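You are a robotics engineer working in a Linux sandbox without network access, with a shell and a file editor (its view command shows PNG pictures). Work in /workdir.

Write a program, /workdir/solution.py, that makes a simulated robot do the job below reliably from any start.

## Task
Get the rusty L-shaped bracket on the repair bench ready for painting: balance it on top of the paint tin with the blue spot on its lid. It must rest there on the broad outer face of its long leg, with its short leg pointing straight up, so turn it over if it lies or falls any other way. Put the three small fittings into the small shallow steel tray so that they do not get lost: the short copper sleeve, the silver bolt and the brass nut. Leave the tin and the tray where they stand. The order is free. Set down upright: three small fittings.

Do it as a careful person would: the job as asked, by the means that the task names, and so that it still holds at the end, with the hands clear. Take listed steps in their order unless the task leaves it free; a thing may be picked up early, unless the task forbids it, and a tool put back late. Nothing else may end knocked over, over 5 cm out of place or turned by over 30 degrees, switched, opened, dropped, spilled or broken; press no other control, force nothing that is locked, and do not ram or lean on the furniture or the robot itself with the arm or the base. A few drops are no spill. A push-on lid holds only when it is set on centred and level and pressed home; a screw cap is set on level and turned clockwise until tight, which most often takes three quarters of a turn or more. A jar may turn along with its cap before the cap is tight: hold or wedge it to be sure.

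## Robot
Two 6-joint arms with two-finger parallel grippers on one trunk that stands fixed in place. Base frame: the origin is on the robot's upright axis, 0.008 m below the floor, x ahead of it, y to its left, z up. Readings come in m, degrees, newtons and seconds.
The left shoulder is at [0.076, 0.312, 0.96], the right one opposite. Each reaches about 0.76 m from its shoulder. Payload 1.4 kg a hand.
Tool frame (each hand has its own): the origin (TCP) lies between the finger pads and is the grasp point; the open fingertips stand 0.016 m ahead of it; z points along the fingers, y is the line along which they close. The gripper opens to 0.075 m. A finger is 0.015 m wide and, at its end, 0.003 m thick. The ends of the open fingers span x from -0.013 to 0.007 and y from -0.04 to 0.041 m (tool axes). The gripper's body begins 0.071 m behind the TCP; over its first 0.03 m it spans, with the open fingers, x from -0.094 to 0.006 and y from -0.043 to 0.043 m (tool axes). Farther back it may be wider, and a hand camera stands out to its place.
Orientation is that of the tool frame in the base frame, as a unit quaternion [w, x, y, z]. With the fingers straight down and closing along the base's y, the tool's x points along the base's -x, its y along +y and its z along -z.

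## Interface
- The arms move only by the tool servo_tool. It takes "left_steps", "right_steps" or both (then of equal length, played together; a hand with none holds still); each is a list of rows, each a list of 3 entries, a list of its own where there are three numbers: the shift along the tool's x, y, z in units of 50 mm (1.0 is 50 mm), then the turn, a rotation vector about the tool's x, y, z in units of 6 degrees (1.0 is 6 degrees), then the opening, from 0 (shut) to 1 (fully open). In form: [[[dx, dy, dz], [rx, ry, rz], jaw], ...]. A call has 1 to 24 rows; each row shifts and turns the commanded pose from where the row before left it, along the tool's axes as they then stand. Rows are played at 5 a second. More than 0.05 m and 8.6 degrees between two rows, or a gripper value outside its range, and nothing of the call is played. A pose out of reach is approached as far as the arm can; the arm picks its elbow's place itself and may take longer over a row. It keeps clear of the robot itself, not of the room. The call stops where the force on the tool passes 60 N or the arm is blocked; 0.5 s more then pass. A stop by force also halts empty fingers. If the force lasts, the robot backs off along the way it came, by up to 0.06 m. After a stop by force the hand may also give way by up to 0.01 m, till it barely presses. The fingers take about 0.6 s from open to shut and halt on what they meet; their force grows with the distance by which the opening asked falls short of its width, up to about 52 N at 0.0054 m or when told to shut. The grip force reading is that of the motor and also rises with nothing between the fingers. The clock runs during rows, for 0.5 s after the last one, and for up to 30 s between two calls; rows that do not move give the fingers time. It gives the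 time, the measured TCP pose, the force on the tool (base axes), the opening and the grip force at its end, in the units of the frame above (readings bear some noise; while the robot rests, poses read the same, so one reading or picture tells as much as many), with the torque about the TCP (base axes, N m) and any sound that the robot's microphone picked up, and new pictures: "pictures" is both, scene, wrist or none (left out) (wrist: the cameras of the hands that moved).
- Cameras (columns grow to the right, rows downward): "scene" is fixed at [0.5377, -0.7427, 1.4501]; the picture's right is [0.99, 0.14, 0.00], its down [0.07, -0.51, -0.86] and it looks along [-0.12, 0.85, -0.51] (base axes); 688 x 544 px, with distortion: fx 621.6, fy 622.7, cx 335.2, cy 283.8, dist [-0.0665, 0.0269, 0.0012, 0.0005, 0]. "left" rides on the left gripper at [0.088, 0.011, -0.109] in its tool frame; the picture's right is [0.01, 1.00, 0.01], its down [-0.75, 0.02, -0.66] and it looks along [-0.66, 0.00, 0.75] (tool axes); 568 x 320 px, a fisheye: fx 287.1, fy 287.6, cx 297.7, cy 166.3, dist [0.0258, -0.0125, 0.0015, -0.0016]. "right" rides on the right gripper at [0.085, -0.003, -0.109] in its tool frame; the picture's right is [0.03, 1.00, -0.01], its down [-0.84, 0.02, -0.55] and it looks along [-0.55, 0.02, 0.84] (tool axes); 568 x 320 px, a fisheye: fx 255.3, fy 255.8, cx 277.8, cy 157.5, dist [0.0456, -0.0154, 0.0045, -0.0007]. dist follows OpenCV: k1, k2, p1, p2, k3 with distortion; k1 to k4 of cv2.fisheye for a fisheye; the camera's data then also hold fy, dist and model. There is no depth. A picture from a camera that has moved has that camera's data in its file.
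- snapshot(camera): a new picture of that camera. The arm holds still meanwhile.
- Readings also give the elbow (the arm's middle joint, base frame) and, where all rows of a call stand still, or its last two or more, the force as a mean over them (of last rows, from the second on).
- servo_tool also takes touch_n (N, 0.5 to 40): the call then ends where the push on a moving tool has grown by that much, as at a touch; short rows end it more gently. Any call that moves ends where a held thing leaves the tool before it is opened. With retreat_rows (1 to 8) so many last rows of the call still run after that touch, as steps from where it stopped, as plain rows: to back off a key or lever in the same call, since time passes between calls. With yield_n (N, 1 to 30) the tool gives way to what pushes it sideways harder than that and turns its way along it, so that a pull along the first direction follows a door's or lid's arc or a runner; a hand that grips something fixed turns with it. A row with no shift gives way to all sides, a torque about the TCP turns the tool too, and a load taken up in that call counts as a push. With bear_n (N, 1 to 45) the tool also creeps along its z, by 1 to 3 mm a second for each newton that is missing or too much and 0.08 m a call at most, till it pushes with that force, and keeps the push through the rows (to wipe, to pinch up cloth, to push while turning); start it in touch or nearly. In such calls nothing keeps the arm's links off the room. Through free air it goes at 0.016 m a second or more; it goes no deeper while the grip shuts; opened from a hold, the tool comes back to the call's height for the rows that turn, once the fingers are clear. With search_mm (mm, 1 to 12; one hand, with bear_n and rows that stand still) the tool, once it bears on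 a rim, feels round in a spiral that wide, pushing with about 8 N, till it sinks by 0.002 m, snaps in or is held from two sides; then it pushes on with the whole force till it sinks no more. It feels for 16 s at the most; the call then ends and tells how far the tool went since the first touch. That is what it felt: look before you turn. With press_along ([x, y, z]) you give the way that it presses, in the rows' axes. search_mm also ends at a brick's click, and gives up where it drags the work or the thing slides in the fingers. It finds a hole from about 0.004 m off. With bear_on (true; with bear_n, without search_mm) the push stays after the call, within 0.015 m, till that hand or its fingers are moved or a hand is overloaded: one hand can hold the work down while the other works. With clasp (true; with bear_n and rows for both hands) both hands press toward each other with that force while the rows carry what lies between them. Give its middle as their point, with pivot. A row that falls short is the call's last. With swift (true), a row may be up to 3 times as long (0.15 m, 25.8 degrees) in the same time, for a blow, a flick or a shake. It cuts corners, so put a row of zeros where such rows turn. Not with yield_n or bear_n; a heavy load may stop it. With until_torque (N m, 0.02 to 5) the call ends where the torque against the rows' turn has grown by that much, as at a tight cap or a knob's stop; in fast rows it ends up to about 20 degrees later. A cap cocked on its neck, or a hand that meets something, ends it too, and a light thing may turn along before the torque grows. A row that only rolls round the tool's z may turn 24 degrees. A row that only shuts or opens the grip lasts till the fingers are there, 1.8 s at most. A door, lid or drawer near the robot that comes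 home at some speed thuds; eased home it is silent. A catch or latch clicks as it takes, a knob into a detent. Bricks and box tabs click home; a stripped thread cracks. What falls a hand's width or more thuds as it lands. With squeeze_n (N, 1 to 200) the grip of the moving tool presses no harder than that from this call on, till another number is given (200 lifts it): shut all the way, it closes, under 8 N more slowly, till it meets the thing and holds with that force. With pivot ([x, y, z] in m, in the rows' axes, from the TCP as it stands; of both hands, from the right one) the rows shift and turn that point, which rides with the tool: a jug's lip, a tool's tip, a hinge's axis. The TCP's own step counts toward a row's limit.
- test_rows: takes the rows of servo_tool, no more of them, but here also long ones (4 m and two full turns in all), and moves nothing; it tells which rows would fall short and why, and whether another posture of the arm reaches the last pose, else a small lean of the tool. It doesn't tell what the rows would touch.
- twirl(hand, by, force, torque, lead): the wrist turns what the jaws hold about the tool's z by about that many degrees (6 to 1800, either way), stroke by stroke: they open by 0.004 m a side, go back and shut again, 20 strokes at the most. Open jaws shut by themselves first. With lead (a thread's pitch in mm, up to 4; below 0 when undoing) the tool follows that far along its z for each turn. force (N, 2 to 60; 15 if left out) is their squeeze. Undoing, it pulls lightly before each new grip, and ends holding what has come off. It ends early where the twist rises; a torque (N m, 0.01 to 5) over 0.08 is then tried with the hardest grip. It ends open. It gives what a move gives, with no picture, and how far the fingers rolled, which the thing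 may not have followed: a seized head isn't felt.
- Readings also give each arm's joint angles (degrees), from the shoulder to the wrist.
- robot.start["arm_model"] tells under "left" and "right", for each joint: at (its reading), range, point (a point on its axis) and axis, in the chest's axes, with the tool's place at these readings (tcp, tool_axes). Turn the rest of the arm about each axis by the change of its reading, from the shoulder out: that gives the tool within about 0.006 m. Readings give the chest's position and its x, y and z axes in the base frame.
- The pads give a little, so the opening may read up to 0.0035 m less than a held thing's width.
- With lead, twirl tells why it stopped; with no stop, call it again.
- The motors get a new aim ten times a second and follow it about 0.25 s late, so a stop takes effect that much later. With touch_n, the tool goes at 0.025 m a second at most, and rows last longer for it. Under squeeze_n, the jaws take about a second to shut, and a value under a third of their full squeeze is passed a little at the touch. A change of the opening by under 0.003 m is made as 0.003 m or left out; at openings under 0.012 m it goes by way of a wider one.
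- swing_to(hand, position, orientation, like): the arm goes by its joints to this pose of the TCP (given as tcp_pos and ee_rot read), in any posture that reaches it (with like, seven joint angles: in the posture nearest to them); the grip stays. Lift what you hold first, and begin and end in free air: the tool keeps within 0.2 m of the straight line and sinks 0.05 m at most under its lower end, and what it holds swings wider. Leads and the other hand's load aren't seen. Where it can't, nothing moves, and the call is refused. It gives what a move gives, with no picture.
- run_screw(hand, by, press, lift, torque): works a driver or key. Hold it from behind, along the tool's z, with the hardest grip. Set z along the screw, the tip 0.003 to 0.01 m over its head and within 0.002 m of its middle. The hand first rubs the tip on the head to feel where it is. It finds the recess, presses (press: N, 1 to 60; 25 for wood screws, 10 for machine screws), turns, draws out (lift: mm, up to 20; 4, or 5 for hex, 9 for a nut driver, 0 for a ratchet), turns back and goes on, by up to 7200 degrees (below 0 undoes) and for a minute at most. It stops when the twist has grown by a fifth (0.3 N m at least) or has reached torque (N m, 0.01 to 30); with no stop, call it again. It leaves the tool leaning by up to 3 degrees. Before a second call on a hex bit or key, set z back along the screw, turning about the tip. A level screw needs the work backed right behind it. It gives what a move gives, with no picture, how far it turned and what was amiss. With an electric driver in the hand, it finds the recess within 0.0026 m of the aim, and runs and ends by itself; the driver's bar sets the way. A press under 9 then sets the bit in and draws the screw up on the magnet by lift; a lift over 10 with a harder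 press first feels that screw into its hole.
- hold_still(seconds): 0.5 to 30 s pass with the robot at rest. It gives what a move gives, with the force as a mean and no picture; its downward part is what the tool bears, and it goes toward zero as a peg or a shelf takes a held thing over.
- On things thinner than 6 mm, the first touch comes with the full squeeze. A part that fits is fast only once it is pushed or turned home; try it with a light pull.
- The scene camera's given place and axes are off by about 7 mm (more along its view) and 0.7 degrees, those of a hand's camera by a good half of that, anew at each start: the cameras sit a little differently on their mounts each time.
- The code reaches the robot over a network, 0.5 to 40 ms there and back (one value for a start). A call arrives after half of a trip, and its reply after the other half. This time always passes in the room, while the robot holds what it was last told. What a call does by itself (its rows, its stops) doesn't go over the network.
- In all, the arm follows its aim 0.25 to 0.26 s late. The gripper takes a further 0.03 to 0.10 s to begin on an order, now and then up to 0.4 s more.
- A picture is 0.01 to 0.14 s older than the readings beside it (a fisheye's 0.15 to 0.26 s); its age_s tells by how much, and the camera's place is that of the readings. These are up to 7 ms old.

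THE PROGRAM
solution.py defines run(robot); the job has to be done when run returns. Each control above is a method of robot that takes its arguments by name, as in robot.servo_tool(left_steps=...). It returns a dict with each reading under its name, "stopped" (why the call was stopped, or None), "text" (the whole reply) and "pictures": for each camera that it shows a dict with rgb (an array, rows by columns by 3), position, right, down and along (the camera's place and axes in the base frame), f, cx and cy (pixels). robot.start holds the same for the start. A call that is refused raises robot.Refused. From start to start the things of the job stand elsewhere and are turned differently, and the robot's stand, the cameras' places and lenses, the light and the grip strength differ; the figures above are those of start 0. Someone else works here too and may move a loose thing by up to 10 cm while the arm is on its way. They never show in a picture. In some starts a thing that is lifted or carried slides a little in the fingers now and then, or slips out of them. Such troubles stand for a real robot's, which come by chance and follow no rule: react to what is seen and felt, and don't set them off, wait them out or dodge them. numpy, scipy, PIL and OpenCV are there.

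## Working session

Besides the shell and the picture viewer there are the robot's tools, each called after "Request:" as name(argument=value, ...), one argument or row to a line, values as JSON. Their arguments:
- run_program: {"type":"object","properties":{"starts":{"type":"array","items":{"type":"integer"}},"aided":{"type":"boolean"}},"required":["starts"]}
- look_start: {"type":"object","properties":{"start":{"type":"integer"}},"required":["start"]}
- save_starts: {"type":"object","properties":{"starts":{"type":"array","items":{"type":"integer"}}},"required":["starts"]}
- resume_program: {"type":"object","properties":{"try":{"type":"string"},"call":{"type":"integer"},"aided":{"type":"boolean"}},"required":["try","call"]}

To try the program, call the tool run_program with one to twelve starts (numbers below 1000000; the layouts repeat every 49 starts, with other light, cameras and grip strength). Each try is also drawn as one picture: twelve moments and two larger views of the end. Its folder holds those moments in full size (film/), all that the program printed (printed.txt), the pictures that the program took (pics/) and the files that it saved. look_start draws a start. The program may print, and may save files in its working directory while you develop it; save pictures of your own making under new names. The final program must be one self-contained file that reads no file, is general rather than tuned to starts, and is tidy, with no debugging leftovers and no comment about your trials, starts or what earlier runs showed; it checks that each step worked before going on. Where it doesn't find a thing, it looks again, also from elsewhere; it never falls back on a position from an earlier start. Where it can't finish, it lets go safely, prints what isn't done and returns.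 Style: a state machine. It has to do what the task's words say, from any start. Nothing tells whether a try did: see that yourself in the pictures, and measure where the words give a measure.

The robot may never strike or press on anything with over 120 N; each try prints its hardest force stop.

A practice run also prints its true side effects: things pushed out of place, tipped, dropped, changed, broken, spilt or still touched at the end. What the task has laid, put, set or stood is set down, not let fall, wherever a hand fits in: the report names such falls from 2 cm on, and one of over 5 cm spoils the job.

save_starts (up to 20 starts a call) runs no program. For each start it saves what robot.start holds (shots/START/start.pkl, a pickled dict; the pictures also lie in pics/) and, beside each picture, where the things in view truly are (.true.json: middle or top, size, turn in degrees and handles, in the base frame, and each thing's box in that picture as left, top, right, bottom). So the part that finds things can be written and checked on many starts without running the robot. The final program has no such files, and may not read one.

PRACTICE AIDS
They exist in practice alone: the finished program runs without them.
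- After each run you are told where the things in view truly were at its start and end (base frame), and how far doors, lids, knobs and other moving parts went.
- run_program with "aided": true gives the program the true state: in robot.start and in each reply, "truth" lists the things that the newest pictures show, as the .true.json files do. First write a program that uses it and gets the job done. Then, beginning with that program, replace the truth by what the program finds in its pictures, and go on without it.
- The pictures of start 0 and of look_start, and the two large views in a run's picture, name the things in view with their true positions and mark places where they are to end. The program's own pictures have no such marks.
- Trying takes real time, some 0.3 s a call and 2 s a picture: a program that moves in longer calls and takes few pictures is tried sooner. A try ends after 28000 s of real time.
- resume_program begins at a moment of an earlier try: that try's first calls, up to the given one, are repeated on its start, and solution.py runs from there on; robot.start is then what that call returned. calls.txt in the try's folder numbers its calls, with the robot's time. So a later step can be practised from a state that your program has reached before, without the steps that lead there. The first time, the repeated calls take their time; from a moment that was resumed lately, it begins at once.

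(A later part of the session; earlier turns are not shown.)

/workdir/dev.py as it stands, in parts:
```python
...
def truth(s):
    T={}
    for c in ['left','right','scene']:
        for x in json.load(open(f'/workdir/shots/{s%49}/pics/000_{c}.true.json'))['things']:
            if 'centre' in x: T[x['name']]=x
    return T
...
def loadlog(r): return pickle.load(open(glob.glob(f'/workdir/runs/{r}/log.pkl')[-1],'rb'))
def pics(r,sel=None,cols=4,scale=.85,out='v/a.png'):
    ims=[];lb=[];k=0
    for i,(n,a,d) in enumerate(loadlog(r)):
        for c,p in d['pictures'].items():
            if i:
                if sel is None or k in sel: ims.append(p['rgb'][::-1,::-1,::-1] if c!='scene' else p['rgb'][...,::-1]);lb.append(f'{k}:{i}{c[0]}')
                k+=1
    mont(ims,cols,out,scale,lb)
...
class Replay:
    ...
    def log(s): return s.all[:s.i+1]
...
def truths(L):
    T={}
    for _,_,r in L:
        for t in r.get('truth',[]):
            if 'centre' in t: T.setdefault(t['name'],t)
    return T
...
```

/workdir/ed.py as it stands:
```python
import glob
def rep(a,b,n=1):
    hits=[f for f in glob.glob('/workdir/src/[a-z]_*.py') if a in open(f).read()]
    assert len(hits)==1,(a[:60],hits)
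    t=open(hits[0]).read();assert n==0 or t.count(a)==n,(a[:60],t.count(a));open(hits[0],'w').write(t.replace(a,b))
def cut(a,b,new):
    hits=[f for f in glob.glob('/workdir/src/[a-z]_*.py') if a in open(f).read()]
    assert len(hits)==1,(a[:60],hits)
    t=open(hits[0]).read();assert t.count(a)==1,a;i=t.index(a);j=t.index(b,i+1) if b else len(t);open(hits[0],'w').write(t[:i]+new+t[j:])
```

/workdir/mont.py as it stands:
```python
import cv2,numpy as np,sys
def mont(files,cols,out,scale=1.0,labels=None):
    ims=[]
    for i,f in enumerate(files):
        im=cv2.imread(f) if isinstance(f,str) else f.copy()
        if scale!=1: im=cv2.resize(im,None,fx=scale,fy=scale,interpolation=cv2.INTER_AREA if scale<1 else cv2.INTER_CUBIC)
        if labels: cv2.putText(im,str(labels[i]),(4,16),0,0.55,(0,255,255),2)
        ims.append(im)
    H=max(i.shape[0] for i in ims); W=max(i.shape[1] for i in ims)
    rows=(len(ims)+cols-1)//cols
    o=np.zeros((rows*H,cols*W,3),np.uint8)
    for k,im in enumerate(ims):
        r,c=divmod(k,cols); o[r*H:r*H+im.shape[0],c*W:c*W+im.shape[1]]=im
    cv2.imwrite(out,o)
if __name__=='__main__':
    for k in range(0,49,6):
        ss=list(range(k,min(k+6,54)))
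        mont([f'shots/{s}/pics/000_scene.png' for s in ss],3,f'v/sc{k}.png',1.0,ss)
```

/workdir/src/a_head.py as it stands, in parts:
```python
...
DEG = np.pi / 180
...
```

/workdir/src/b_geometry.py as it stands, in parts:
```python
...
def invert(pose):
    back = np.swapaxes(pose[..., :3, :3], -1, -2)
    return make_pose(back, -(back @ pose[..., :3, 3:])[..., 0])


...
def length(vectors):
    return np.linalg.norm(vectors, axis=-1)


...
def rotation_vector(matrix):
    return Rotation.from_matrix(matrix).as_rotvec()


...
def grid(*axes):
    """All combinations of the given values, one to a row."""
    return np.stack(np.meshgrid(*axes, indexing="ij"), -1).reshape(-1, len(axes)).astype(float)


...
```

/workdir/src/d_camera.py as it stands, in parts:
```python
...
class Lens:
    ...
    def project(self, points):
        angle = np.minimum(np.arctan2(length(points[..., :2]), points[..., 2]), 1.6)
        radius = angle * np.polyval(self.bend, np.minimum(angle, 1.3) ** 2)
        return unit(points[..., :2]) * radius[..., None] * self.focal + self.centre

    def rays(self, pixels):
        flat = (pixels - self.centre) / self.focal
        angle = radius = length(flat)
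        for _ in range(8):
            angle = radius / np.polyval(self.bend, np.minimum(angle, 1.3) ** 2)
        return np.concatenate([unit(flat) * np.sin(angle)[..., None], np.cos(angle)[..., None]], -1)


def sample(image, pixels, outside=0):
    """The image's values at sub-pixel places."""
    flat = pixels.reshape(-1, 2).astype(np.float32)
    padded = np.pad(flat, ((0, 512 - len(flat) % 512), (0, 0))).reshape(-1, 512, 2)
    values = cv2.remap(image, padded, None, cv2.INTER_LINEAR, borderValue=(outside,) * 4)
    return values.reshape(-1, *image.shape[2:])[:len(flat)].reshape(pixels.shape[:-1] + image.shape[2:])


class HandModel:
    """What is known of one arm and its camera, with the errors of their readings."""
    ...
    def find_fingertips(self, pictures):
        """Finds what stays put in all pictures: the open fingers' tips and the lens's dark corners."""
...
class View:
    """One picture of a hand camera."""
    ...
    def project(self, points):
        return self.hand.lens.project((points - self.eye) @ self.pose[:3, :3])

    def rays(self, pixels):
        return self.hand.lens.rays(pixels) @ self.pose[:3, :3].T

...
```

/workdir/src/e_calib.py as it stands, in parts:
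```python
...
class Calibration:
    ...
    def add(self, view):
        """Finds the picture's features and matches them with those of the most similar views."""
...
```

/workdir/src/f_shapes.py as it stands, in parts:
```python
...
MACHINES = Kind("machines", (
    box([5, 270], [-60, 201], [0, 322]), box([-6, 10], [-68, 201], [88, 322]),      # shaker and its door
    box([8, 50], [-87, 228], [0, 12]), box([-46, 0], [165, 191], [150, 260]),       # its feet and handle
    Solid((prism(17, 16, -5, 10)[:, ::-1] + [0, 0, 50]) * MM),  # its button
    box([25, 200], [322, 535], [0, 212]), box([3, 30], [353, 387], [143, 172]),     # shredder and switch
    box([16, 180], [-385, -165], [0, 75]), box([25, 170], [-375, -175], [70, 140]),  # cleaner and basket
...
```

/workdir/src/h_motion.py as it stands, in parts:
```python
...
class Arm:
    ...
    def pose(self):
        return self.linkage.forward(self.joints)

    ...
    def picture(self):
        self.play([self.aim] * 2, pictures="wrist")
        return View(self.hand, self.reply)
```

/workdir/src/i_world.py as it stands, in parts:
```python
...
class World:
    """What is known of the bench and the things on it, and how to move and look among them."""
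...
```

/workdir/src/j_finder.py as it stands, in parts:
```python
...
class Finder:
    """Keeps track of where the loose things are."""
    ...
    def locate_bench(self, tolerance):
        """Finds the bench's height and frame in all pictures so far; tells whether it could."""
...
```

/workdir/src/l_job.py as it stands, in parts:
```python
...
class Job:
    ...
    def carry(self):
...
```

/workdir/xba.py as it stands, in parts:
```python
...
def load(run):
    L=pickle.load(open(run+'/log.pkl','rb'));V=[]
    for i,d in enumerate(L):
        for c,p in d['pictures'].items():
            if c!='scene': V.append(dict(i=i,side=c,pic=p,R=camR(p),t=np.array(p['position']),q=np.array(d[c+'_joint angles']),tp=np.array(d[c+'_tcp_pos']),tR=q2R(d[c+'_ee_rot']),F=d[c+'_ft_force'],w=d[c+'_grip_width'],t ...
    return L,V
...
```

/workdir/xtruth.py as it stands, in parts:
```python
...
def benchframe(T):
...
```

View /workdir/runs/021_start15/film.png

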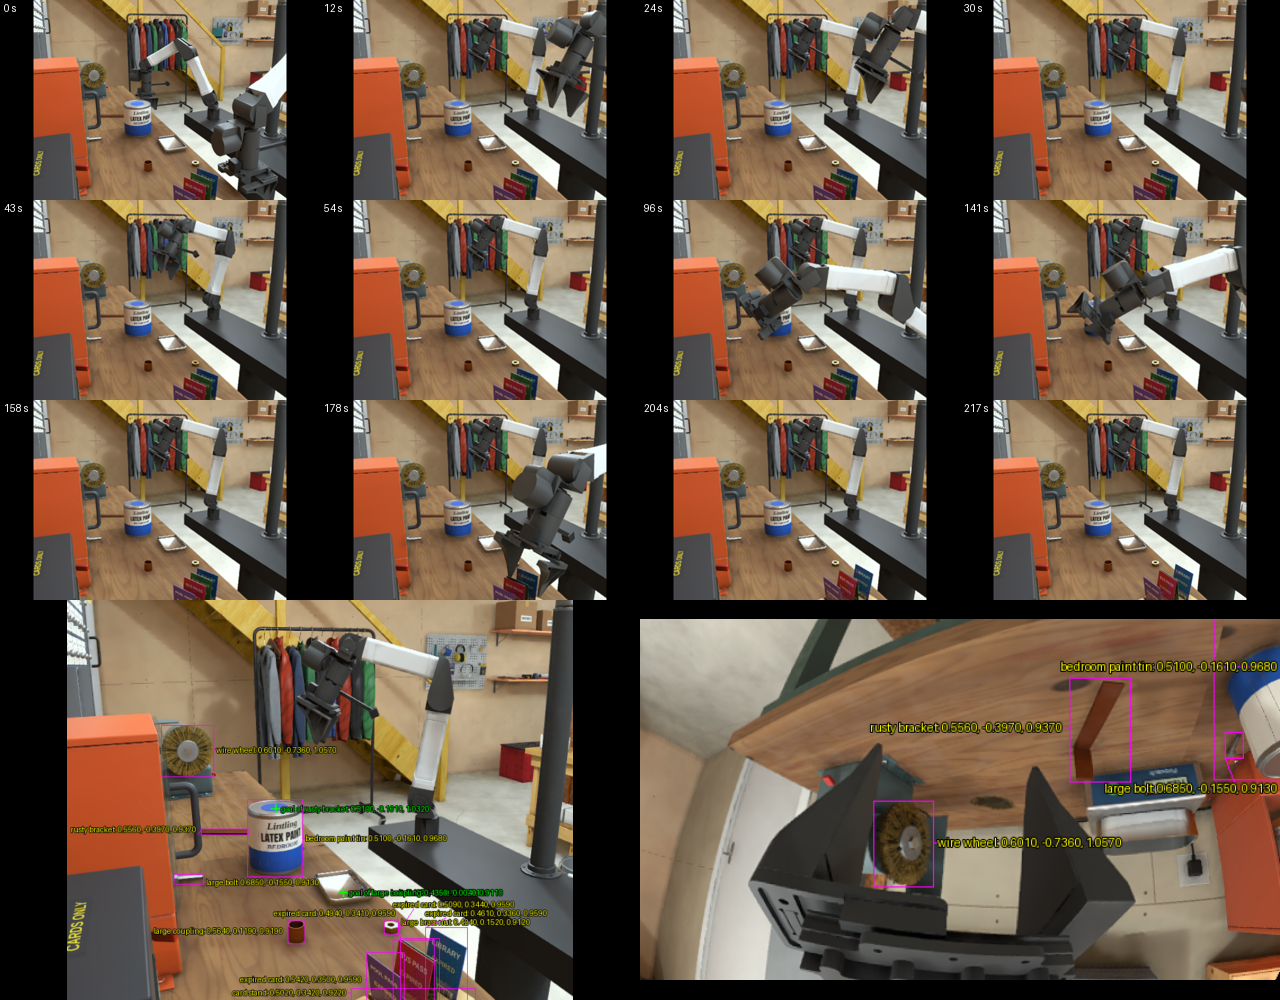

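```bash
cd /workdir && sed -n '/^def locate_machines/,/^def locate_cards/p' src/g_vision.py; sed -n 22,51p dev.py; sed -n 103,113p dev.py; sed -n '/^class HandModel/,/^def gripper_parts/p' src/d_camera.py; python -c "
from dev import *
pics('021_start15',[6, 8, 10, 12, 14, 17, 19, 21, 23, 25],4,.66)"
```

```text
def locate_machines(views, height):
    """Finds the bench's frame by the shaker's orange front and the machines' coloured buttons."""
    def spot(centre, radius):
        return np.r_[ring(radius, 10), ring(radius / 2, 5)][:, ::-1] + centre

    front = np.r_[grid([6], np.linspace(-52, 194, 12), [6, 80]), grid([6], [-52, -25, 25, 170, 194], [25, 45, 65])]
    marks = [(front, 0, 2), (spot([0, 0, 50], 13), 1, 2), (spot([9, -330, 40], 13), 1, 1),
             (spot([18, 370, 158], 6), 0, 1), (spot([-190, -832, 45], 6), 0, 1)]
    maps = [paints(view.rgb) * view.hand.open_view(view.opening)[..., None] for view in views]

    def frames(places):
        return make_pose(turn(Z, places[:, 2]), np.c_[places[:, :2], np.full(len(places), height)])

    def support(places):
        seen = [sum(sample(painted, view.project(carry(frames(places), points * MM)))[..., paint].mean(1)
                    for view, painted in zip(views, maps)) for points, paint, _ in marks]
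        return sum(weight * np.log(0.3 + amount) for amount, (_, _, weight) in zip(seen, marks)), np.array(seen)

    guesses = []
    for view, painted in zip(views, maps):
        _, _, stats, middles = cv2.connectedComponentsWithStats((painted[..., 1] > 0.5).astype(np.uint8))
        framed = sample(cv2.blur(painted[..., 0], (31, 31)), middles) > 0.25
        for button in view.on_level(middles[1:][(framed & (stats[:, 4] > 15))[1:]], height + 0.05):
            guesses.append(grid(button[:1], button[1:2], np.arange(-120, 120, 2) * DEG))
    if not guesses:
        return None
    guesses = np.concatenate(guesses)
    best = guesses[support(guesses)[0].argmax()]
    for step in (8, 5, 3, 2, 1, 0.5):
        guesses = best + grid(*[np.arange(-3, 4)] * 3) * [MM, MM, 0.2 * DEG] * step
        total, seen = support(guesses)
        best, seen = guesses[total.argmax()], seen[:, total.argmax()]
    convincing = min(seen[:2]) > 1 and seen[2:].sum() > 0.7
    return Thing(MACHINES, frames(best[None])[0]) if convincing else None


def likeness(finish, tints):
    """How well colours, reckoned from the bench's, suit a finish: 0 to 1."""
    red, yellow, light = np.moveaxis(tints, -1, 0)
    if finish == "steel":
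        return ramp(-yellow, 0.03, 0.14) * ramp(red + yellow, -1.3, -0.9) * ramp(light, -0.45, -0.2)
    if finish == "brass":
        return ramp(np.maximum(yellow, red), 0.05, 0.2) * (0.5 + 0.5 * ramp(yellow - red, -0.15, 0.03))
    if finish == "copper":
        return ramp(red, 0.08, 0.28)
    if finish == "rust":
        return ramp(red, 0.06, 0.2) * (0.5 + 0.5 * ramp(red - yellow, -0.05, 0.08))
    if finish == "blue":
        return ramp(-red - yellow, 0.8, 1.2)
    if finish == "cards":
        return ramp(np.maximum(-1.7 * red, -yellow), 0.6, 0.9)
    return np.ones_like(red)


def outline(thing, part, view):
    """Points round a part's outline in the thing's frame, their outward directions, and the pixels each stands for."""
    eye = thing.inward(view.eye)
    ahead = unit(part.corners.mean(0) - eye)
    sight = part.corners - eye
    flat = sight @ np.linalg.svd(ahead[None])[2][1:].T / np.maximum(sight @ ahead, 5 * MM)[:, None]
    start = cv2.convexHull(flat.astype(np.float32), returnPoints=False)[:, 0]
    end = np.roll(start, -1)
    arc = np.r_[0, np.cumsum(length(unit(sight[end]) - unit(sight[start])))] / Calibration.PIXEL
    count = int(np.clip(arc[-1] / 2.5, 16, 70))
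    edge, along = np.divmod(np.interp((np.arange(count) + 0.5) / count * arc[-1], arc, np.arange(len(arc))), 1)
    start, end = start[edge.astype(int)], end[edge.astype(int)]
    points = part.corners[start] + along[:, None] * (part.corners[end] - part.corners[start])
    normals = unit(np.cross(sight[start], sight[end]))
    normals *= -np.sign(normals @ ahead)[:, None]
    own = np.full(count, part not in thing.kind.mouths or ahead @ unit(part.corners.mean(0)) < -0.25)
    for other in thing.kind.parts:
        if other is not part and part in thing.kind.parts:
            own &= ~other.hides(eye, eye + 3 * (points + normals * MM - eye))
    return points[own], normals[own], arc[-1] / count


def edge_match(finish, deep, inner, outer, far, before, after):
    """How well colours sampled across an outline, and two along it, show the edge of something with this finish."""
    across, along, inside, outside = (np.einsum("...i,...i", change, change)
                                      for change in (inner - outer, before - after, deep - inner, outer - far))
    edge = (across - along) / (across + along + 0.2 * (inside + outside) + 0.06 ** 2)
    suits = ramp((outer - inner)[..., 2], 0, 0.05) if finish == "dark" else likeness(finish, (deep + inner) / 2)
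    return edge * (0.45 + 0.55 * suits)


def outline_match(thing, poses, sizes, views, screens, blur=0.0):
    """How well the pictures show the outline at poses near the thing's (0 to 1), and the most of it in one view."""
    total, pixels, most = np.zeros(len(poses)), 0.0, 0.0
    for view in views:
        in_view = in_all = 0.0
        for part, finish in thing.kind.looks:
            points, normals, weight = outline(thing, part, view)
            placed = thing.outward(points)
            visible = sample(view.clear, view.project(placed)) > 0
            in_all += weight * len(points)
            for screen in screens if visible.any() else ():
                visible &= ~screen.hides(view.eye, placed)
            if not visible.any():
                continue
            step = np.maximum(1.5 * Calibration.PIXEL * length(placed - view.eye), blur)[:, None] * normals
            aside = np.cross(step, unit(points - thing.inward(view.eye)))
            probes = np.concatenate([(points + offset)[visible] for offset in (-2.2 * step, -step, step, 2.2 * step, aside, -aside)])
            probes = (probes * sizes[:, None, None]) @ poses[:, :3, :3].transpose(0, 2, 1) + poses[:, None, :3, 3]
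            match = edge_match(finish, *np.split(sample(view.tints, view.project(probes)), 6, axis=1))
            total += weight * match.sum(1)
            in_view += weight * visible.sum()
        pixels += in_view
        most = max(most, in_view / in_all)
    return total / (pixels + 10), most


def nearest_views(thing, views, count):
    views = [view for view in views if sample(view.clear, view.project(thing.outward(thing.kind.skin))).mean() > 0.15]
    return sorted(views, key=lambda view: length(view.eye - thing.position))[:count]


def fit(thing, views, screens, spread, axes=np.eye(3)):
    """Moves the thing to where its outline suits the pictures best.

    The spread tells how far it may be off: along three axes, about them, and in size."""
    random = np.random.default_rng(0)
    middle = thing.kind.corners.mean(0, keepdims=True)
    views = nearest_views(thing, views, 6)
    for scale, keep in [(1, 1), (0.6, 2), (0.4, 4), (0.25, 6), (0.15, 8), (0.1, 8), (0.06, 8)]:
        def moved(changes):
            centre = thing.outward(middle)[0]
            motion = make_pose(rotation_matrix(changes[..., 3:6] @ axes.T), centre + changes[..., :3] @ axes.T)
            sizes = np.clip(thing.size + changes[..., 6], 1 - thing.kind.varies, 1 + thing.kind.varies)
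            return motion @ shifted(thing.pose, -centre), sizes

        trials = np.r_[np.zeros((1, 7)), random.normal(size=(140, 7))] * spread * scale
        match, _ = outline_match(thing, *moved(trials), views, screens, blur=0.4 * scale * max(spread[:3]))
        pose, size = moved(trials[np.argsort(-match)[:keep]].mean(0))
        thing = replace(thing, pose=pose, size=float(size))
    return judged(thing, views, screens)


def judged(thing, views, screens):
    match, seen = outline_match(thing, thing.pose[None], np.array([thing.size]), views, screens)
    return replace(thing, score=match[0], seen=seen)


def level_spread(kind, shift, height=0.0, size=0.0):
    """The spread for the fit of a thing that rests on a level top."""
    return np.array([shift, shift, height, 0, 0, min(shift / kind.radius, 0.4), size])


def evidence(finish, views, screens, points):
    """How well the pictures agree that each point has this finish. Pixels that show known things don't count."""
    total, weights = np.zeros(points.shape[:-1]), np.full(points.shape[:-1], 1.5)
    for view in views:
        free = view.clear.copy()
        for screen in screens:
            for part in screen.kind.parts:
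                corners = screen.outward(part.corners)
                edges = np.linspace(corners[:, None], corners[None], 5 if len(corners) < 10 else 2).reshape(-1, 3)
                edges = edges[(edges - view.eye) @ view.pose[:3, Z] > 0]
                if len(edges) > 2 and length(part.high - part.low) < 1:
                    cv2.fillConvexPoly(free, cv2.convexHull(view.project(edges).astype(np.int32)), 0)
        free = cv2.erode(free, np.ones((5, 5), np.uint8)).astype(np.float32)
        votes = sample(np.dstack([likeness(finish, view.tints) * free, free]), view.project(points))
        nearness = 1 / length(points - view.eye)
        total += votes[..., 0] * nearness
        weights += votes[..., 1] * nearness
    return total / weights


def locate_cards(views, screens, points):
class End(BaseException): pass
class Replay:
    class Refused(Exception): pass
    def __init__(s,r,stop=None): s.all=loadlog(r);s.start=s.all[0][2];s.i=0;s.stop=stop or len(s.all)-1
    @property
    def log(s): return s.all[:s.i+1]
    def __getattr__(s,n):
        def f(**k):
            if s.i>=s.stop: raise End()
            s.i+=1;return s.all[s.i][2]
        return f
def truths(L):
    T={}
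    for _,_,r in L:
        for t in r.get('truth',[]):
            if 'centre' in t: T.setdefault(t['name'],t)
    return T
def calib(r,n=99,inc=False):
    L=loadlog(r)
    if isinstance(L[0],dict): L=[(0,0,d) for d in L if d['tag'] in('v','start')]
    H=[HandModel(s,L[0][2]) for s in('left','right')];C=Calibration(H)
    V=[(h,d,i) for i,(_,_,d) in enumerate(L) if i for h in H if h.side in d['pictures']][:n]
    for h in H: h.find_fingertips([d['pictures'][h.side]['rgb'] for g,d,_ in V if g is h][:9])
    first=10 if any(g is H[1] for g,_,_ in V[:10]) else len(V)
    for k,(h,d,i) in enumerate(V):
        v=View(h,d);v.call=i;v.truth={t['name']:t for t in d.get('truth',[]) if 'centre' in t};C.add(v)
        if k==first-1: C.adjust(30);C.find_height();C.adjust(6)
        elif k>=first: C.adjust()
    C.adjust(3)
    return C,{**truth(int(r.split('start')[1])),**truths(L)}
def replay(r,stop,quiet=True):
    """re-runs the Job on a logged run up to call `stop` (code must be unchanged in its calls)"""
    global note
    old=note
    if quiet: note=lambda *a: None
    J=Job(Replay(r,stop))
    try: J.run()
    except End: pass
    note=old
    return J
KINDS={k.name:k for k in (*LOOSE,CARDS,MACHINES,UNSEEN)}
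class HandModel:
    """What is known of one arm and its camera, with the errors of their readings."""

    BASE_SPREAD = np.array([10, 10, 6]) * MM
    MOUNT_SPREAD = np.r_[[0.45 * DEG] * 3, [4.5 * MM] * 3]
    TIP_CORNERS = np.array([[6.3, 39.6, 16], [6.3, -39.6, 16]]) * MM

    def __init__(self, side, start):
        picture = start["pictures"][side]
        self.side = side
        self.nominal = Linkage([0.06, 0.3 if side == "left" else -0.3, start["chest position"][Z]])
        self.lens = Lens(picture)
        axes = Rotation.from_matrix(np.c_[picture["right"], picture["down"], picture["along"]])
        self.given_mount = invert(self.read_pose(start)) @ make_pose(axes.as_matrix(), picture["position"])
        self.spread = np.r_[Linkage.ERROR_SPREAD, self.BASE_SPREAD, self.MOUNT_SPREAD]
        self.errors = np.zeros(len(self.spread))
        self.tip_rays = None
        self.lit = np.ones(picture["rgb"].shape[:2], bool)

    def read_pose(self, reply):
        w, x, y, z = reply[self.side + "_ee_rot"]
        return make_pose(Rotation.from_quat([x, y, z, w]).as_matrix(), reply[self.side + "_tcp_pos"])

    def read_joints(self, reply):
        return self.nominal.inverse(self.read_pose(reply))

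    def joint_error(self, q):
        return self.nominal.error_terms(q) @ self.errors[:-9]

    @property
    def linkage(self):
        return Linkage(self.nominal.base + self.errors[-9:-6])

    @property
    def mount(self):
        rotation = rotation_matrix(self.errors[-6:-3]) @ self.given_mount[:3, :3]
        return make_pose(rotation, self.given_mount[:3, 3] + self.errors[-3:])

    def open_view(self, opening):
        """The part of the picture that is lit and not covered by the hand itself."""
        covered = (~self.lit).astype(np.uint8)
        for corners in gripper_parts(opening):
            edges = np.linspace(corners[:, None], corners[None], 5).reshape(-1, 3)
            outline = cv2.convexHull(self.lens.project(carry(invert(self.mount), edges)).astype(np.int32))
            cv2.fillConvexPoly(covered, outline, 1)
        margin = 31 if self.tip_rays is None else 9
        return 1 - cv2.dilate(covered, cv2.getStructuringElement(cv2.MORPH_ELLIPSE, (margin, margin)))

    def find_fingertips(self, pictures):
        """Finds what stays put in all pictures: the open fingers' tips and the lens's dark corners."""
        reds = np.array([picture[..., 0] for picture in pictures])
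        corners = length(self.lens.rays(np.moveaxis(np.indices(self.lit.shape)[::-1], 0, -1))[..., :2]) > 0.8
        self.lit = ~(corners & (cv2.blur(reds.max(0), (5, 5)) < 30))
        still = cv2.GaussianBlur(np.percentile(reds, 70, axis=0).astype(np.float32), (0, 0), 0.7)
        offsets = grid(np.arange(-30, 45, 0.25), np.arange(-35, 35, 0.25))[:, ::-1].reshape(300, 280, 2)
        tips = []
        for expected in self.lens.project(carry(invert(self.given_mount), self.TIP_CORNERS)):
            patch = sample(still, expected + offsets)
            labels, _ = ndimage.label(patch < np.percentile(patch, [3, 70]).mean())
            finger = offsets[labels == np.bincount(labels[labels > 0]).argmax()]
            end = finger[:, 1].min()
            tips.append(expected + [finger[finger[:, 1] < end + 2, 0].mean(), end])
        self.tip_rays = self.lens.rays(np.array(tips))


def gripper_parts(opening):
```

View /workdir/v/a.png

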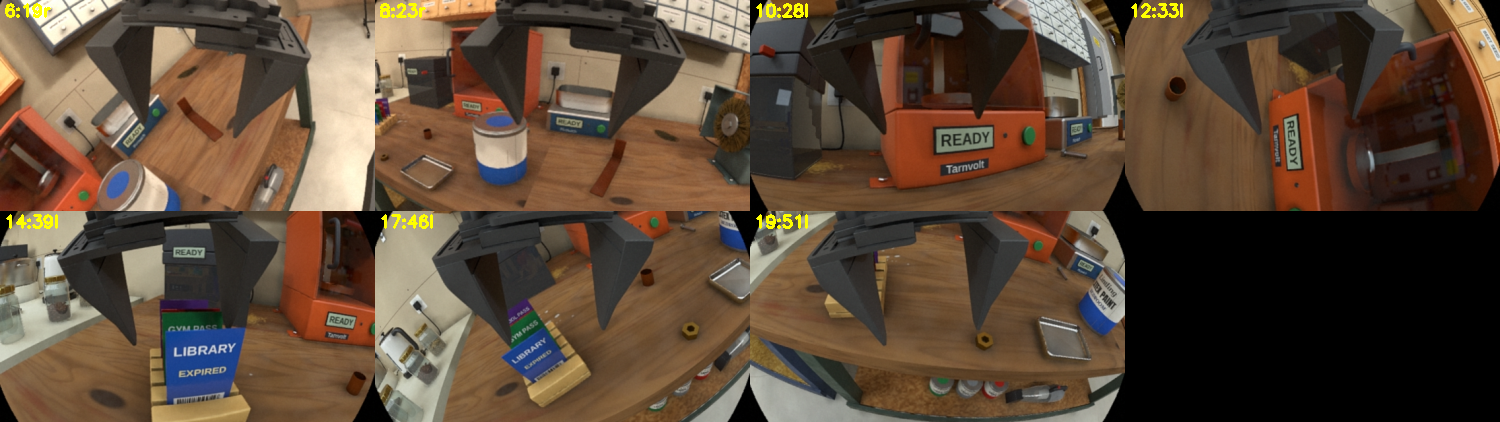

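```bash
cd /workdir && cat > t24.py <<'E'
"""first calibration on all logged runs"""
from dev import *
import xtruth,os
def short(r):
    f=f'v/first_{r}.pkl'
    if not os.path.exists(f):
        L=loadlog(r);T={**truth(int(r.split('start')[1])%49),**truths(L)}
        P=[i for i,(n,k,d) in enumerate(L) if d.get('pictures')]
        pickle.dump(([L[i][2] for i in P[:19]],T),open(f,'wb'))
    return pickle.load(open(f,'rb'))
class Mock:
    def __init__(s,d): s.start=d
def first(r):
    D,T=short(r);W=World(Mock(D[0]));F=Finder(W)
    for d in D[1:11]:
        a=[a for a in W.arms if a.side in d['pictures']][0];W.calibration.add(View(a.hand,d))
    return W,F,T,D
def one(r):
    W,F,T,D=first(r);ok=F.locate_bench(30);C=W.calibration
    h=T['bedroom paint tin']['centre'][2]-.061;b=xtruth.benchframe(T)
    o=f'{r} {ok} pts {len(C.points)} on {(abs(C.points[:,2]-(C.height or 0))<.004).sum()} dh {((C.height or 0)-h)*1e3:.0f} chi {[round(float(((a.hand.errors/a.hand.spread)**2).sum())) for a in W.arms]}'
    if ok and b is not None:
        M=W.things[MACHINES];o+=f' dxy {length((M.position-b[0])[:2])*1e3:.0f} yaw {rotation_vector(M.pose[:3,:3]@b[1].T)[2]/DEG:.1f} sc {M.score:.2f}'
    return o
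if __name__=='__main__':
    import multiprocessing as mp
    R=sorted(f.split('/')[1] for a in sys.argv[1:] for f in glob.glob(f'runs/{a}*/log.pkl'))
    for o in mp.Pool(2).imap(one,R): print(o,flush=True)
E
time python t24.py 015 016 018 020 021
```

```text
015_start2 True pts 102 on 14 dh -4 chi [10, 5] dxy 9 yaw -0.5 sc 0.00
015_start3 True pts 86 on 33 dh -6 chi [8, 7] dxy 13 yaw 0.3 sc 0.00
015_start5 True pts 69 on 17 dh -1 chi [22, 2] dxy 6 yaw -0.6 sc 0.00
015_start6 True pts 65 on 30 dh -3 chi [10, 4] dxy 7 yaw -0.2 sc 0.00
015_start7 True pts 104 on 25 dh -7 chi [7, 6] dxy 4 yaw 0.2 sc 0.00
015_start9 True pts 77 on 24 dh 5 chi [7, 16] dxy 5 yaw 0.0 sc 0.00
016_start14 True pts 78 on 20 dh -8 chi [5, 2] dxy 10 yaw -0.5 sc 0.00
016_start16 True pts 56 on 27 dh -4 chi [12, 4] dxy 8 yaw 0.3 sc 0.00
016_start19 True pts 63 on 28 dh -2 chi [6, 5] dxy 9 yaw -0.7 sc 0.00
016_start32 True pts 56 on 35 dh -1 chi [7, 66] dxy 12 yaw -0.2 sc 0.00
016_start40 True pts 49 on 16 dh -8 chi [4, 5] dxy 11 yaw -1.1 sc 0.00
016_start8 True pts 22 on 7 dh -8 chi [4, 2] dxy 3 yaw 0.6 sc 0.00
018_start28 True pts 59 on 17 dh -9 chi [3, 9] dxy 17 yaw -0.5 sc 0.00
018_start33 True pts 90 on 46 dh -5 chi [2, 6] dxy 6 yaw 0.5 sc 0.00
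018_start35 True pts 59 on 20 dh -5 chi [4, 5] dxy 8 yaw 0.3 sc 0.00
018_start40 True pts 57 on 27 dh -8 chi [4, 4] dxy 13 yaw -1.1 sc 0.00
018_start44 True pts 99 on 44 dh -4 chi [5, 3] dxy 8 yaw 0.1 sc 0.00
018_start47 True pts 62 on 25 dh -7 chi [3, 6] dxy 2 yaw -0.6 sc 0.00
020_start14 True pts 70 on 18 dh -10 chi [4, 3] dxy 11 yaw -0.8 sc 0.00
020_start15 True pts 46 on 6 dh -6 chi [8, 3] dxy 7 yaw 0.3 sc 0.00
020_start19 True pts 63 on 24 dh -4 chi [4, 6] dxy 16 yaw -0.5 sc 0.00
020_start28 True pts 59 on 17 dh -7 chi [3, 8] dxy 17 yaw -0.4 sc 0.00
020_start35 True pts 55 on 15 dh -6 chi [3, 5] dxy 5 yaw 0.3 sc 0.00
020_start40 True pts 58 on 25 dh -6 chi [5, 5] dxy 14 yaw -1.2 sc 0.00
021_start11 True pts 91 on 37 dh -4 chi [5, 7] dxy 6 yaw 0.4 sc 0.00
021_start14 True pts 76 on 14 dh -8 chi [5, 3] dxy 9 yaw -0.7 sc 0.00
021_start15 True pts 62 on 8 dh 23 chi [7, 3] dxy 75 yaw -96.1 sc 0.00
021_start17 True pts 62 on 26 dh -3 chi [6, 7] dxy 11 yaw -0.5 sc 0.00
021_start20 True pts 73 on 18 dh -9 chi [8, 5] dxy 5 yaw -0.4 sc 0.00
021_start22 True pts 87 on 26 dh -6 chi [5, 6] dxy 5 yaw -0.3 sc 0.00
021_start27 True pts 91 on 39 dh -6 chi [4, 9] dxy 14 yaw -0.8 sc 0.00
021_start28 True pts 42 on 12 dh -9 chi [5, 9] dxy 15 yaw -89.3 sc 0.00
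021_start36 True pts 48 on 35 dh -5 chi [4, 1] dxy 5 yaw -0.6 sc 0.00
021_start45 True pts 53 on 15 dh 6 chi [31, 20] dxy 12 yaw 1.3 sc 0.00
real	0m24.110s
user	0m44.318s
sys	0m1.969s
```

```bash
cd /workdir && sed -n '/^def paints/,/^def locate_machines/p' src/g_vision.py; sed -n '/^def locate_cards/,$p' src/g_vision.py; cat > t25.py <<'E'
from t24 import *
def one(r):
    L=loadlog(r);o=r
    for s in('left','right'):
        h=HandModel(s,L[0][2]);P=[d['pictures'][s]['rgb'] for n,k,d in L[1:] if s in d.get('pictures',{}) and d[s+'_grip_width']>.074];T=[]
        for n in (5,9,99): h.find_fingertips(P[:n]);T.append(h.lens.project(h.tip_rays))
        e=h.lens.project(carry(invert(h.given_mount),h.TIP_CORNERS));d=T[1]-e
        o+=f' | n{len(P)} d5 {abs(T[0]-T[2]).max():.1f} d9 {abs(T[1]-T[2]).max():.1f} diff {(d[0]-d[1]).round()}'
    return o
if __name__=='__main__':
    R=sorted(f.split('/')[1] for a in sys.argv[1:] for f in glob.glob(f'runs/{a}*/log.pkl'))
    for r in R: print(one(r),flush=True)
E
python t25.py 015 016 018 020 021 | awk '$5>1.5||$7>0.9||/d5 ([2-9]|[0-9][0-9])/||/d9 [1-9]/'
```

```text
def paints(rgb):
    """How clearly each pixel shows one of the strong paints: orange or red, green, and blue."""
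    red, green, blue = np.moveaxis(np.log(rgb.astype(np.float32) + 12), -1, 0)
    return np.stack([ramp(red - green, 0.45, 0.65), ramp(green - np.maximum(red, blue - 0.15), 0.12, 0.35),
                     ramp(blue - red, 0.3, 0.6)], -1)


def locate_machines(views, height):
def locate_cards(views, screens, points):
    """Finds the card stand, which is only in the way, by its blue, green and purple cards."""
    votes = evidence("cards", views, screens, points + 65 * MM * UP) ** 2
    around = votes * (length(points[:, None] - points) < 0.07)
    best = around[around.sum(1).argmax()]
    return Thing(CARDS, make_pose(position=np.average(points, 0, best))) if best.sum() > 0.05 else None


def telltale_points(kind):
    """Points in the thing at which its colour is expected."""
    if kind.hollow:
        return np.concatenate([np.linspace([*wall.low[:2], wall.high[Z]], wall.high, 12) for wall in kind.hollow])
    random = np.random.default_rng(0)
    return np.concatenate([(random.choice(part.corners, (30, 3)) * random.dirichlet([0.5] * 3, 30)[..., None]).sum(1)
                           for part, finish in kind.looks if finish == kind.finish])


def colour_merits(kind, rest, views, screens, frame, xs, ys, yaws):
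    """How well the colours suit the thing at each turn and each place of a grid in the frame."""
    cell = xs[1] - xs[0]
    border = int(kind.radius / cell) + 1
    wide = [values[0] + cell * np.arange(-border, len(values) + border) for values in (xs, ys)]
    points = carry(kind.rests[rest], telltale_points(kind))
    levels = np.linspace(points[:, Z].min(), points[:, Z].max(), 2 * int(np.ptp(points[:, Z]) / (18 * MM)) + 3)[1::2]
    volume = evidence(kind.finish, views, [] if kind is TIN else screens, carry(frame, grid(*wide, levels)))
    volume = volume.reshape(len(wide[X]), len(wide[Y]), -1).transpose(2, 0, 1).astype(np.float32, order="C")
    around = int(max(30 * MM, kind.radius) / cell)
    volume -= 0.7 * ndimage.uniform_filter(volume, (1, around, around))
    windows = np.lib.stride_tricks.sliding_window_view(volume, (len(xs), len(ys)), (1, 2))
    level = np.abs(points[:, Z, None] - levels).argmin(1)
    offsets = (carry(make_pose(turn(Z, yaws)), points) / cell).round().astype(int) + border
    return np.array([sum(windows[k, i, j] for k, (i, j, _) in zip(level, cells)) for cells in offsets]) / len(points)


def edge_merits(kind, rest, views, screens, frame, xs, ys, yaws):
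    """The same by the outline. That is slower, but works on a top that mirrors all colours."""
    shifts = grid(xs, ys, [0]) @ frame[:3, :3].T
    things = [Thing(kind, frame @ make_pose(turn(Z, yaw)) @ kind.rests[rest]) for yaw in yaws]
    middles = [replace(thing, pose=shifted(thing.pose, shifts.mean(0))) for thing in things]
    views = nearest_views(middles[0], views, 3)
    merits = [outline_match(middle, shifted(thing.pose, shifts), np.ones(len(shifts)), views, [], xs[1] - xs[0])[0]
              * fits_among(thing, shifted(thing.pose, shifts), screens) for thing, middle in zip(things, middles)]
    return np.reshape(merits, (len(yaws), len(xs), len(ys)))


def fits_among(thing, poses, others):
    """Whether there is room for the thing at each pose."""
    skin = carry(poses, thing.kind.skin * thing.size)
    return np.all([other.gap(skin, 0.0, MM) > (-12 if other.kind is MACHINES else -2) * MM for other in others], 0)


def search(kind, views, screens, merits, frame, low, high):
    """The likely poses of a thing that rests on the frame's level, between two corners in that frame."""
    cell = max(2.5 * MM, kind.radius / 25)
    span = int(kind.radius / 2 / cell)
    xs, ys = (np.arange(low[k], high[k] + 1.5 * cell, cell) for k in (X, Y))
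    for rest in range(len(kind.rests)):
        repeat = kind.repeat if rest == 0 else 2 * np.pi
        yaws = np.arange(0, max(repeat, DEG), 2 * cell / kind.radius)
        merit = merits(kind, rest, views, screens, frame, xs, ys, yaws)
        for rank in range(4 if rest == 0 else 2):
            k, i, j = np.unravel_index(merit.argmax(), merit.shape)
            if merit[k, i, j] < 0.06:
                break
            alike = (np.cos(yaws - yaws[k]) > 0.7) | (repeat <= np.pi)
            merit[alike, max(i - span, 0):i + span + 1, max(j - span, 0):j + span + 1] = -1
            for yaw in yaws[k] + np.array([0, np.pi] if rank == 0 and kind.repeat > np.pi else [0]):
                guess = Thing(kind, frame @ make_pose(turn(Z, yaw), [xs[i], ys[j], 0]) @ kind.rests[rest])
                yield fit(guess, views, screens, level_spread(kind, 1.5 * cell, size=0.04))
015_start2 | n15 d5 0.5 d9 10.5 diff [ 8. -8.] | n15 d5 0.5 d9 0.2 diff [-4.  2.]
015_start5 | n15 d5 7.5 d9 0.2 diff [-5.  0.] | n15 d5 0.2 d9 0.1 diff [-3. -1.]
015_start9 | n18 d5 0.2 d9 0.5 diff [ 7. -1.] | n12 d5 4.1 d9 0.0 diff [-0. -1.]
016_start32 | n17 d5 0.5 d9 0.1 diff [7. 1.] | n13 d5 12.5 d9 0.2 diff [3. 2.]
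021_start45 | n16 d5 11.0 d9 0.4 diff [-6.  0.] | n15 d5 7.2 d9 0.3 diff [-3.  0.]
```

```bash
cd /workdir && cat > t26.py <<'E'
from t24 import *
I=[];N=[]
for r,s,n in [('015_start2','left',9),('015_start5','left',5),('016_start32','right',5),('021_start45','left',5),('021_start45','right',5)]:
    L=loadlog(r);h=HandModel(s,L[0][2]);P=np.array([d['pictures'][s]['rgb'] for _,k,d in L[1:] if s in d.get('pictures',{}) and d[s+'_grip_width']>.074][:n])
    h.find_fingertips(P);T=h.lens.project(h.tip_rays);E=h.lens.project(carry(invert(h.given_mount),h.TIP_CORNERS))
    still=np.percentile(P,70,axis=0).astype(np.uint8)
    for t,e in zip(T,E):
        x,y=e.astype(int);c=cv2.resize(still[y-30:y+45,x-35:x+35],None,fx=3,fy=3)
        cv2.circle(c,tuple(((t-[x-35,y-30])*3).astype(int).tolist()),3,(0,255,0),1);I.append(c[...,::-1].copy());N.append(r[4:])
mont(I,5,'v/a.png',1,N)
E
python t26.py
```

```text
(no output)
```

View /workdir/v/a.png

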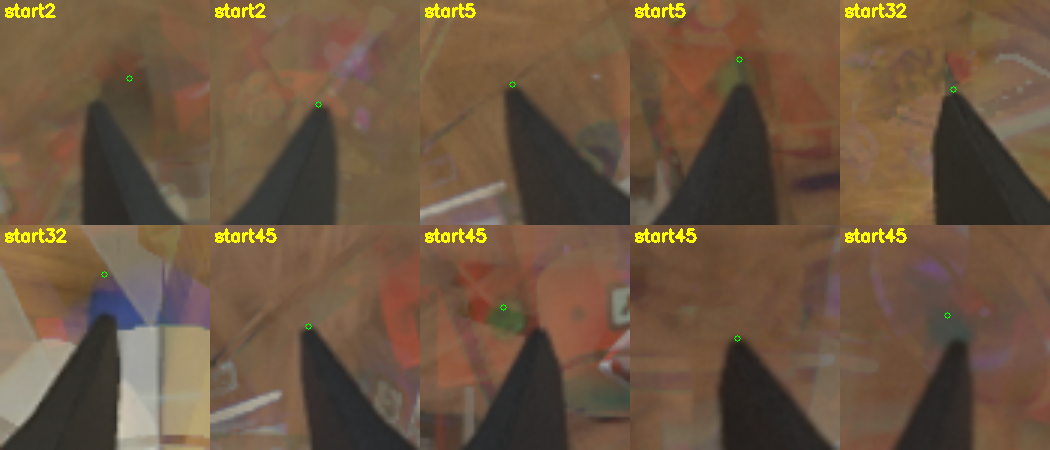

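```bash
cd /workdir && cat > t25.py <<'E'
from t24 import *
def stack(r):
    f=f'v/tips_{r}.pkl'
    if not os.path.exists(f):
        L=loadlog(r);o=[]
        for s in('left','right'):
            h=HandModel(s,L[0][2]);P=[d['pictures'][s]['rgb'] for n,k,d in L[1:] if s in d.get('pictures',{}) and d[s+'_grip_width']>.074]
            h.find_fingertips(P);o.append((s,P,h.lens.project(h.tip_rays)))
        pickle.dump((L[0][2],o),open(f,'wb'))
    return pickle.load(open(f,'rb'))
R=sorted(f.split('/')[1] for a in sys.argv[1:] for f in glob.glob(f'runs/{a}*/log.pkl'));A={5:[],9:[],99:[]}
for r in R:
    d,o=stack(r)
    for s,P,ref in o:
        h=HandModel(s,d)
        for n in A:
            h.find_fingertips(P[:n]);e=h.lens.project(h.tip_rays)-ref;A[n].append(e)
            if abs(e).max()>.9: print(r,s,n,e.ravel())
for n in A: print(n,np.median(A[n],0).ravel(),np.std(A[n],0).ravel())
E
python t25.py 015 016 018 020 021 | tail -n 3; cat > te.py <<'E'
from ed import *
cut('        reds = np.array([picture[..., 0]','\n\ndef gripper_parts','''        lights = np.max(pictures, axis=3)
        corners = length(self.lens.rays(np.moveaxis(np.indices(self.lit.shape)[::-1], 0, -1))[..., :2]) > 0.8
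        self.lit = ~(corners & (cv2.blur(lights.max(0), (5, 5)) < 34))
        offsets = grid(np.arange(-30, 45, 0.25), np.arange(-35, 35, 0.25))[:, ::-1].reshape(300, 280, 2)

        def tip_near(expected, still):
            patch = sample(cv2.GaussianBlur(still, (0, 0), 0.7), expected + offsets)
            labels, _ = ndimage.label(patch < np.percentile(patch, [3, 60]).mean())
            finger = offsets[labels == np.bincount(labels[labels > 0]).argmax()]
            end = finger[:, 1].min()
            return expected + [finger[finger[:, 1] < end + 2, 0].mean(), end]

        stills = np.percentile(lights, [60, 70, 80, 90, 100], axis=0).astype(np.float32)
        tips = [np.median([tip_near(expected, still) for still in stills], 0)
                for expected in self.lens.project(carry(invert(self.given_mount), self.TIP_CORNERS))]
        self.tip_rays = self.lens.rays(np.array(tips))
''')
E
python te.py; python t25.py 015 016 018 020 021
```

```text
5 [-0.015  0.    -0.021  0.   ] [0.128 0.238 1.458 2.113]
9 [-0.002  0.     0.     0.   ] [1.262 0.794 0.099 0.154]
99 [0. 0. 0. 0.] [0. 0. 0. 0.]
015_start9 right 5 [-0.     0.    -0.031 -1.   ]
5 [-0.004  0.    -0.043  0.   ] [0.119 0.234 0.176 0.247]
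9 [-0.017  0.    -0.01   0.   ] [0.131 0.156 0.104 0.169]
99 [ 0.     0.    -0.005  0.   ] [0.058 0.097 0.048 0.116]
```

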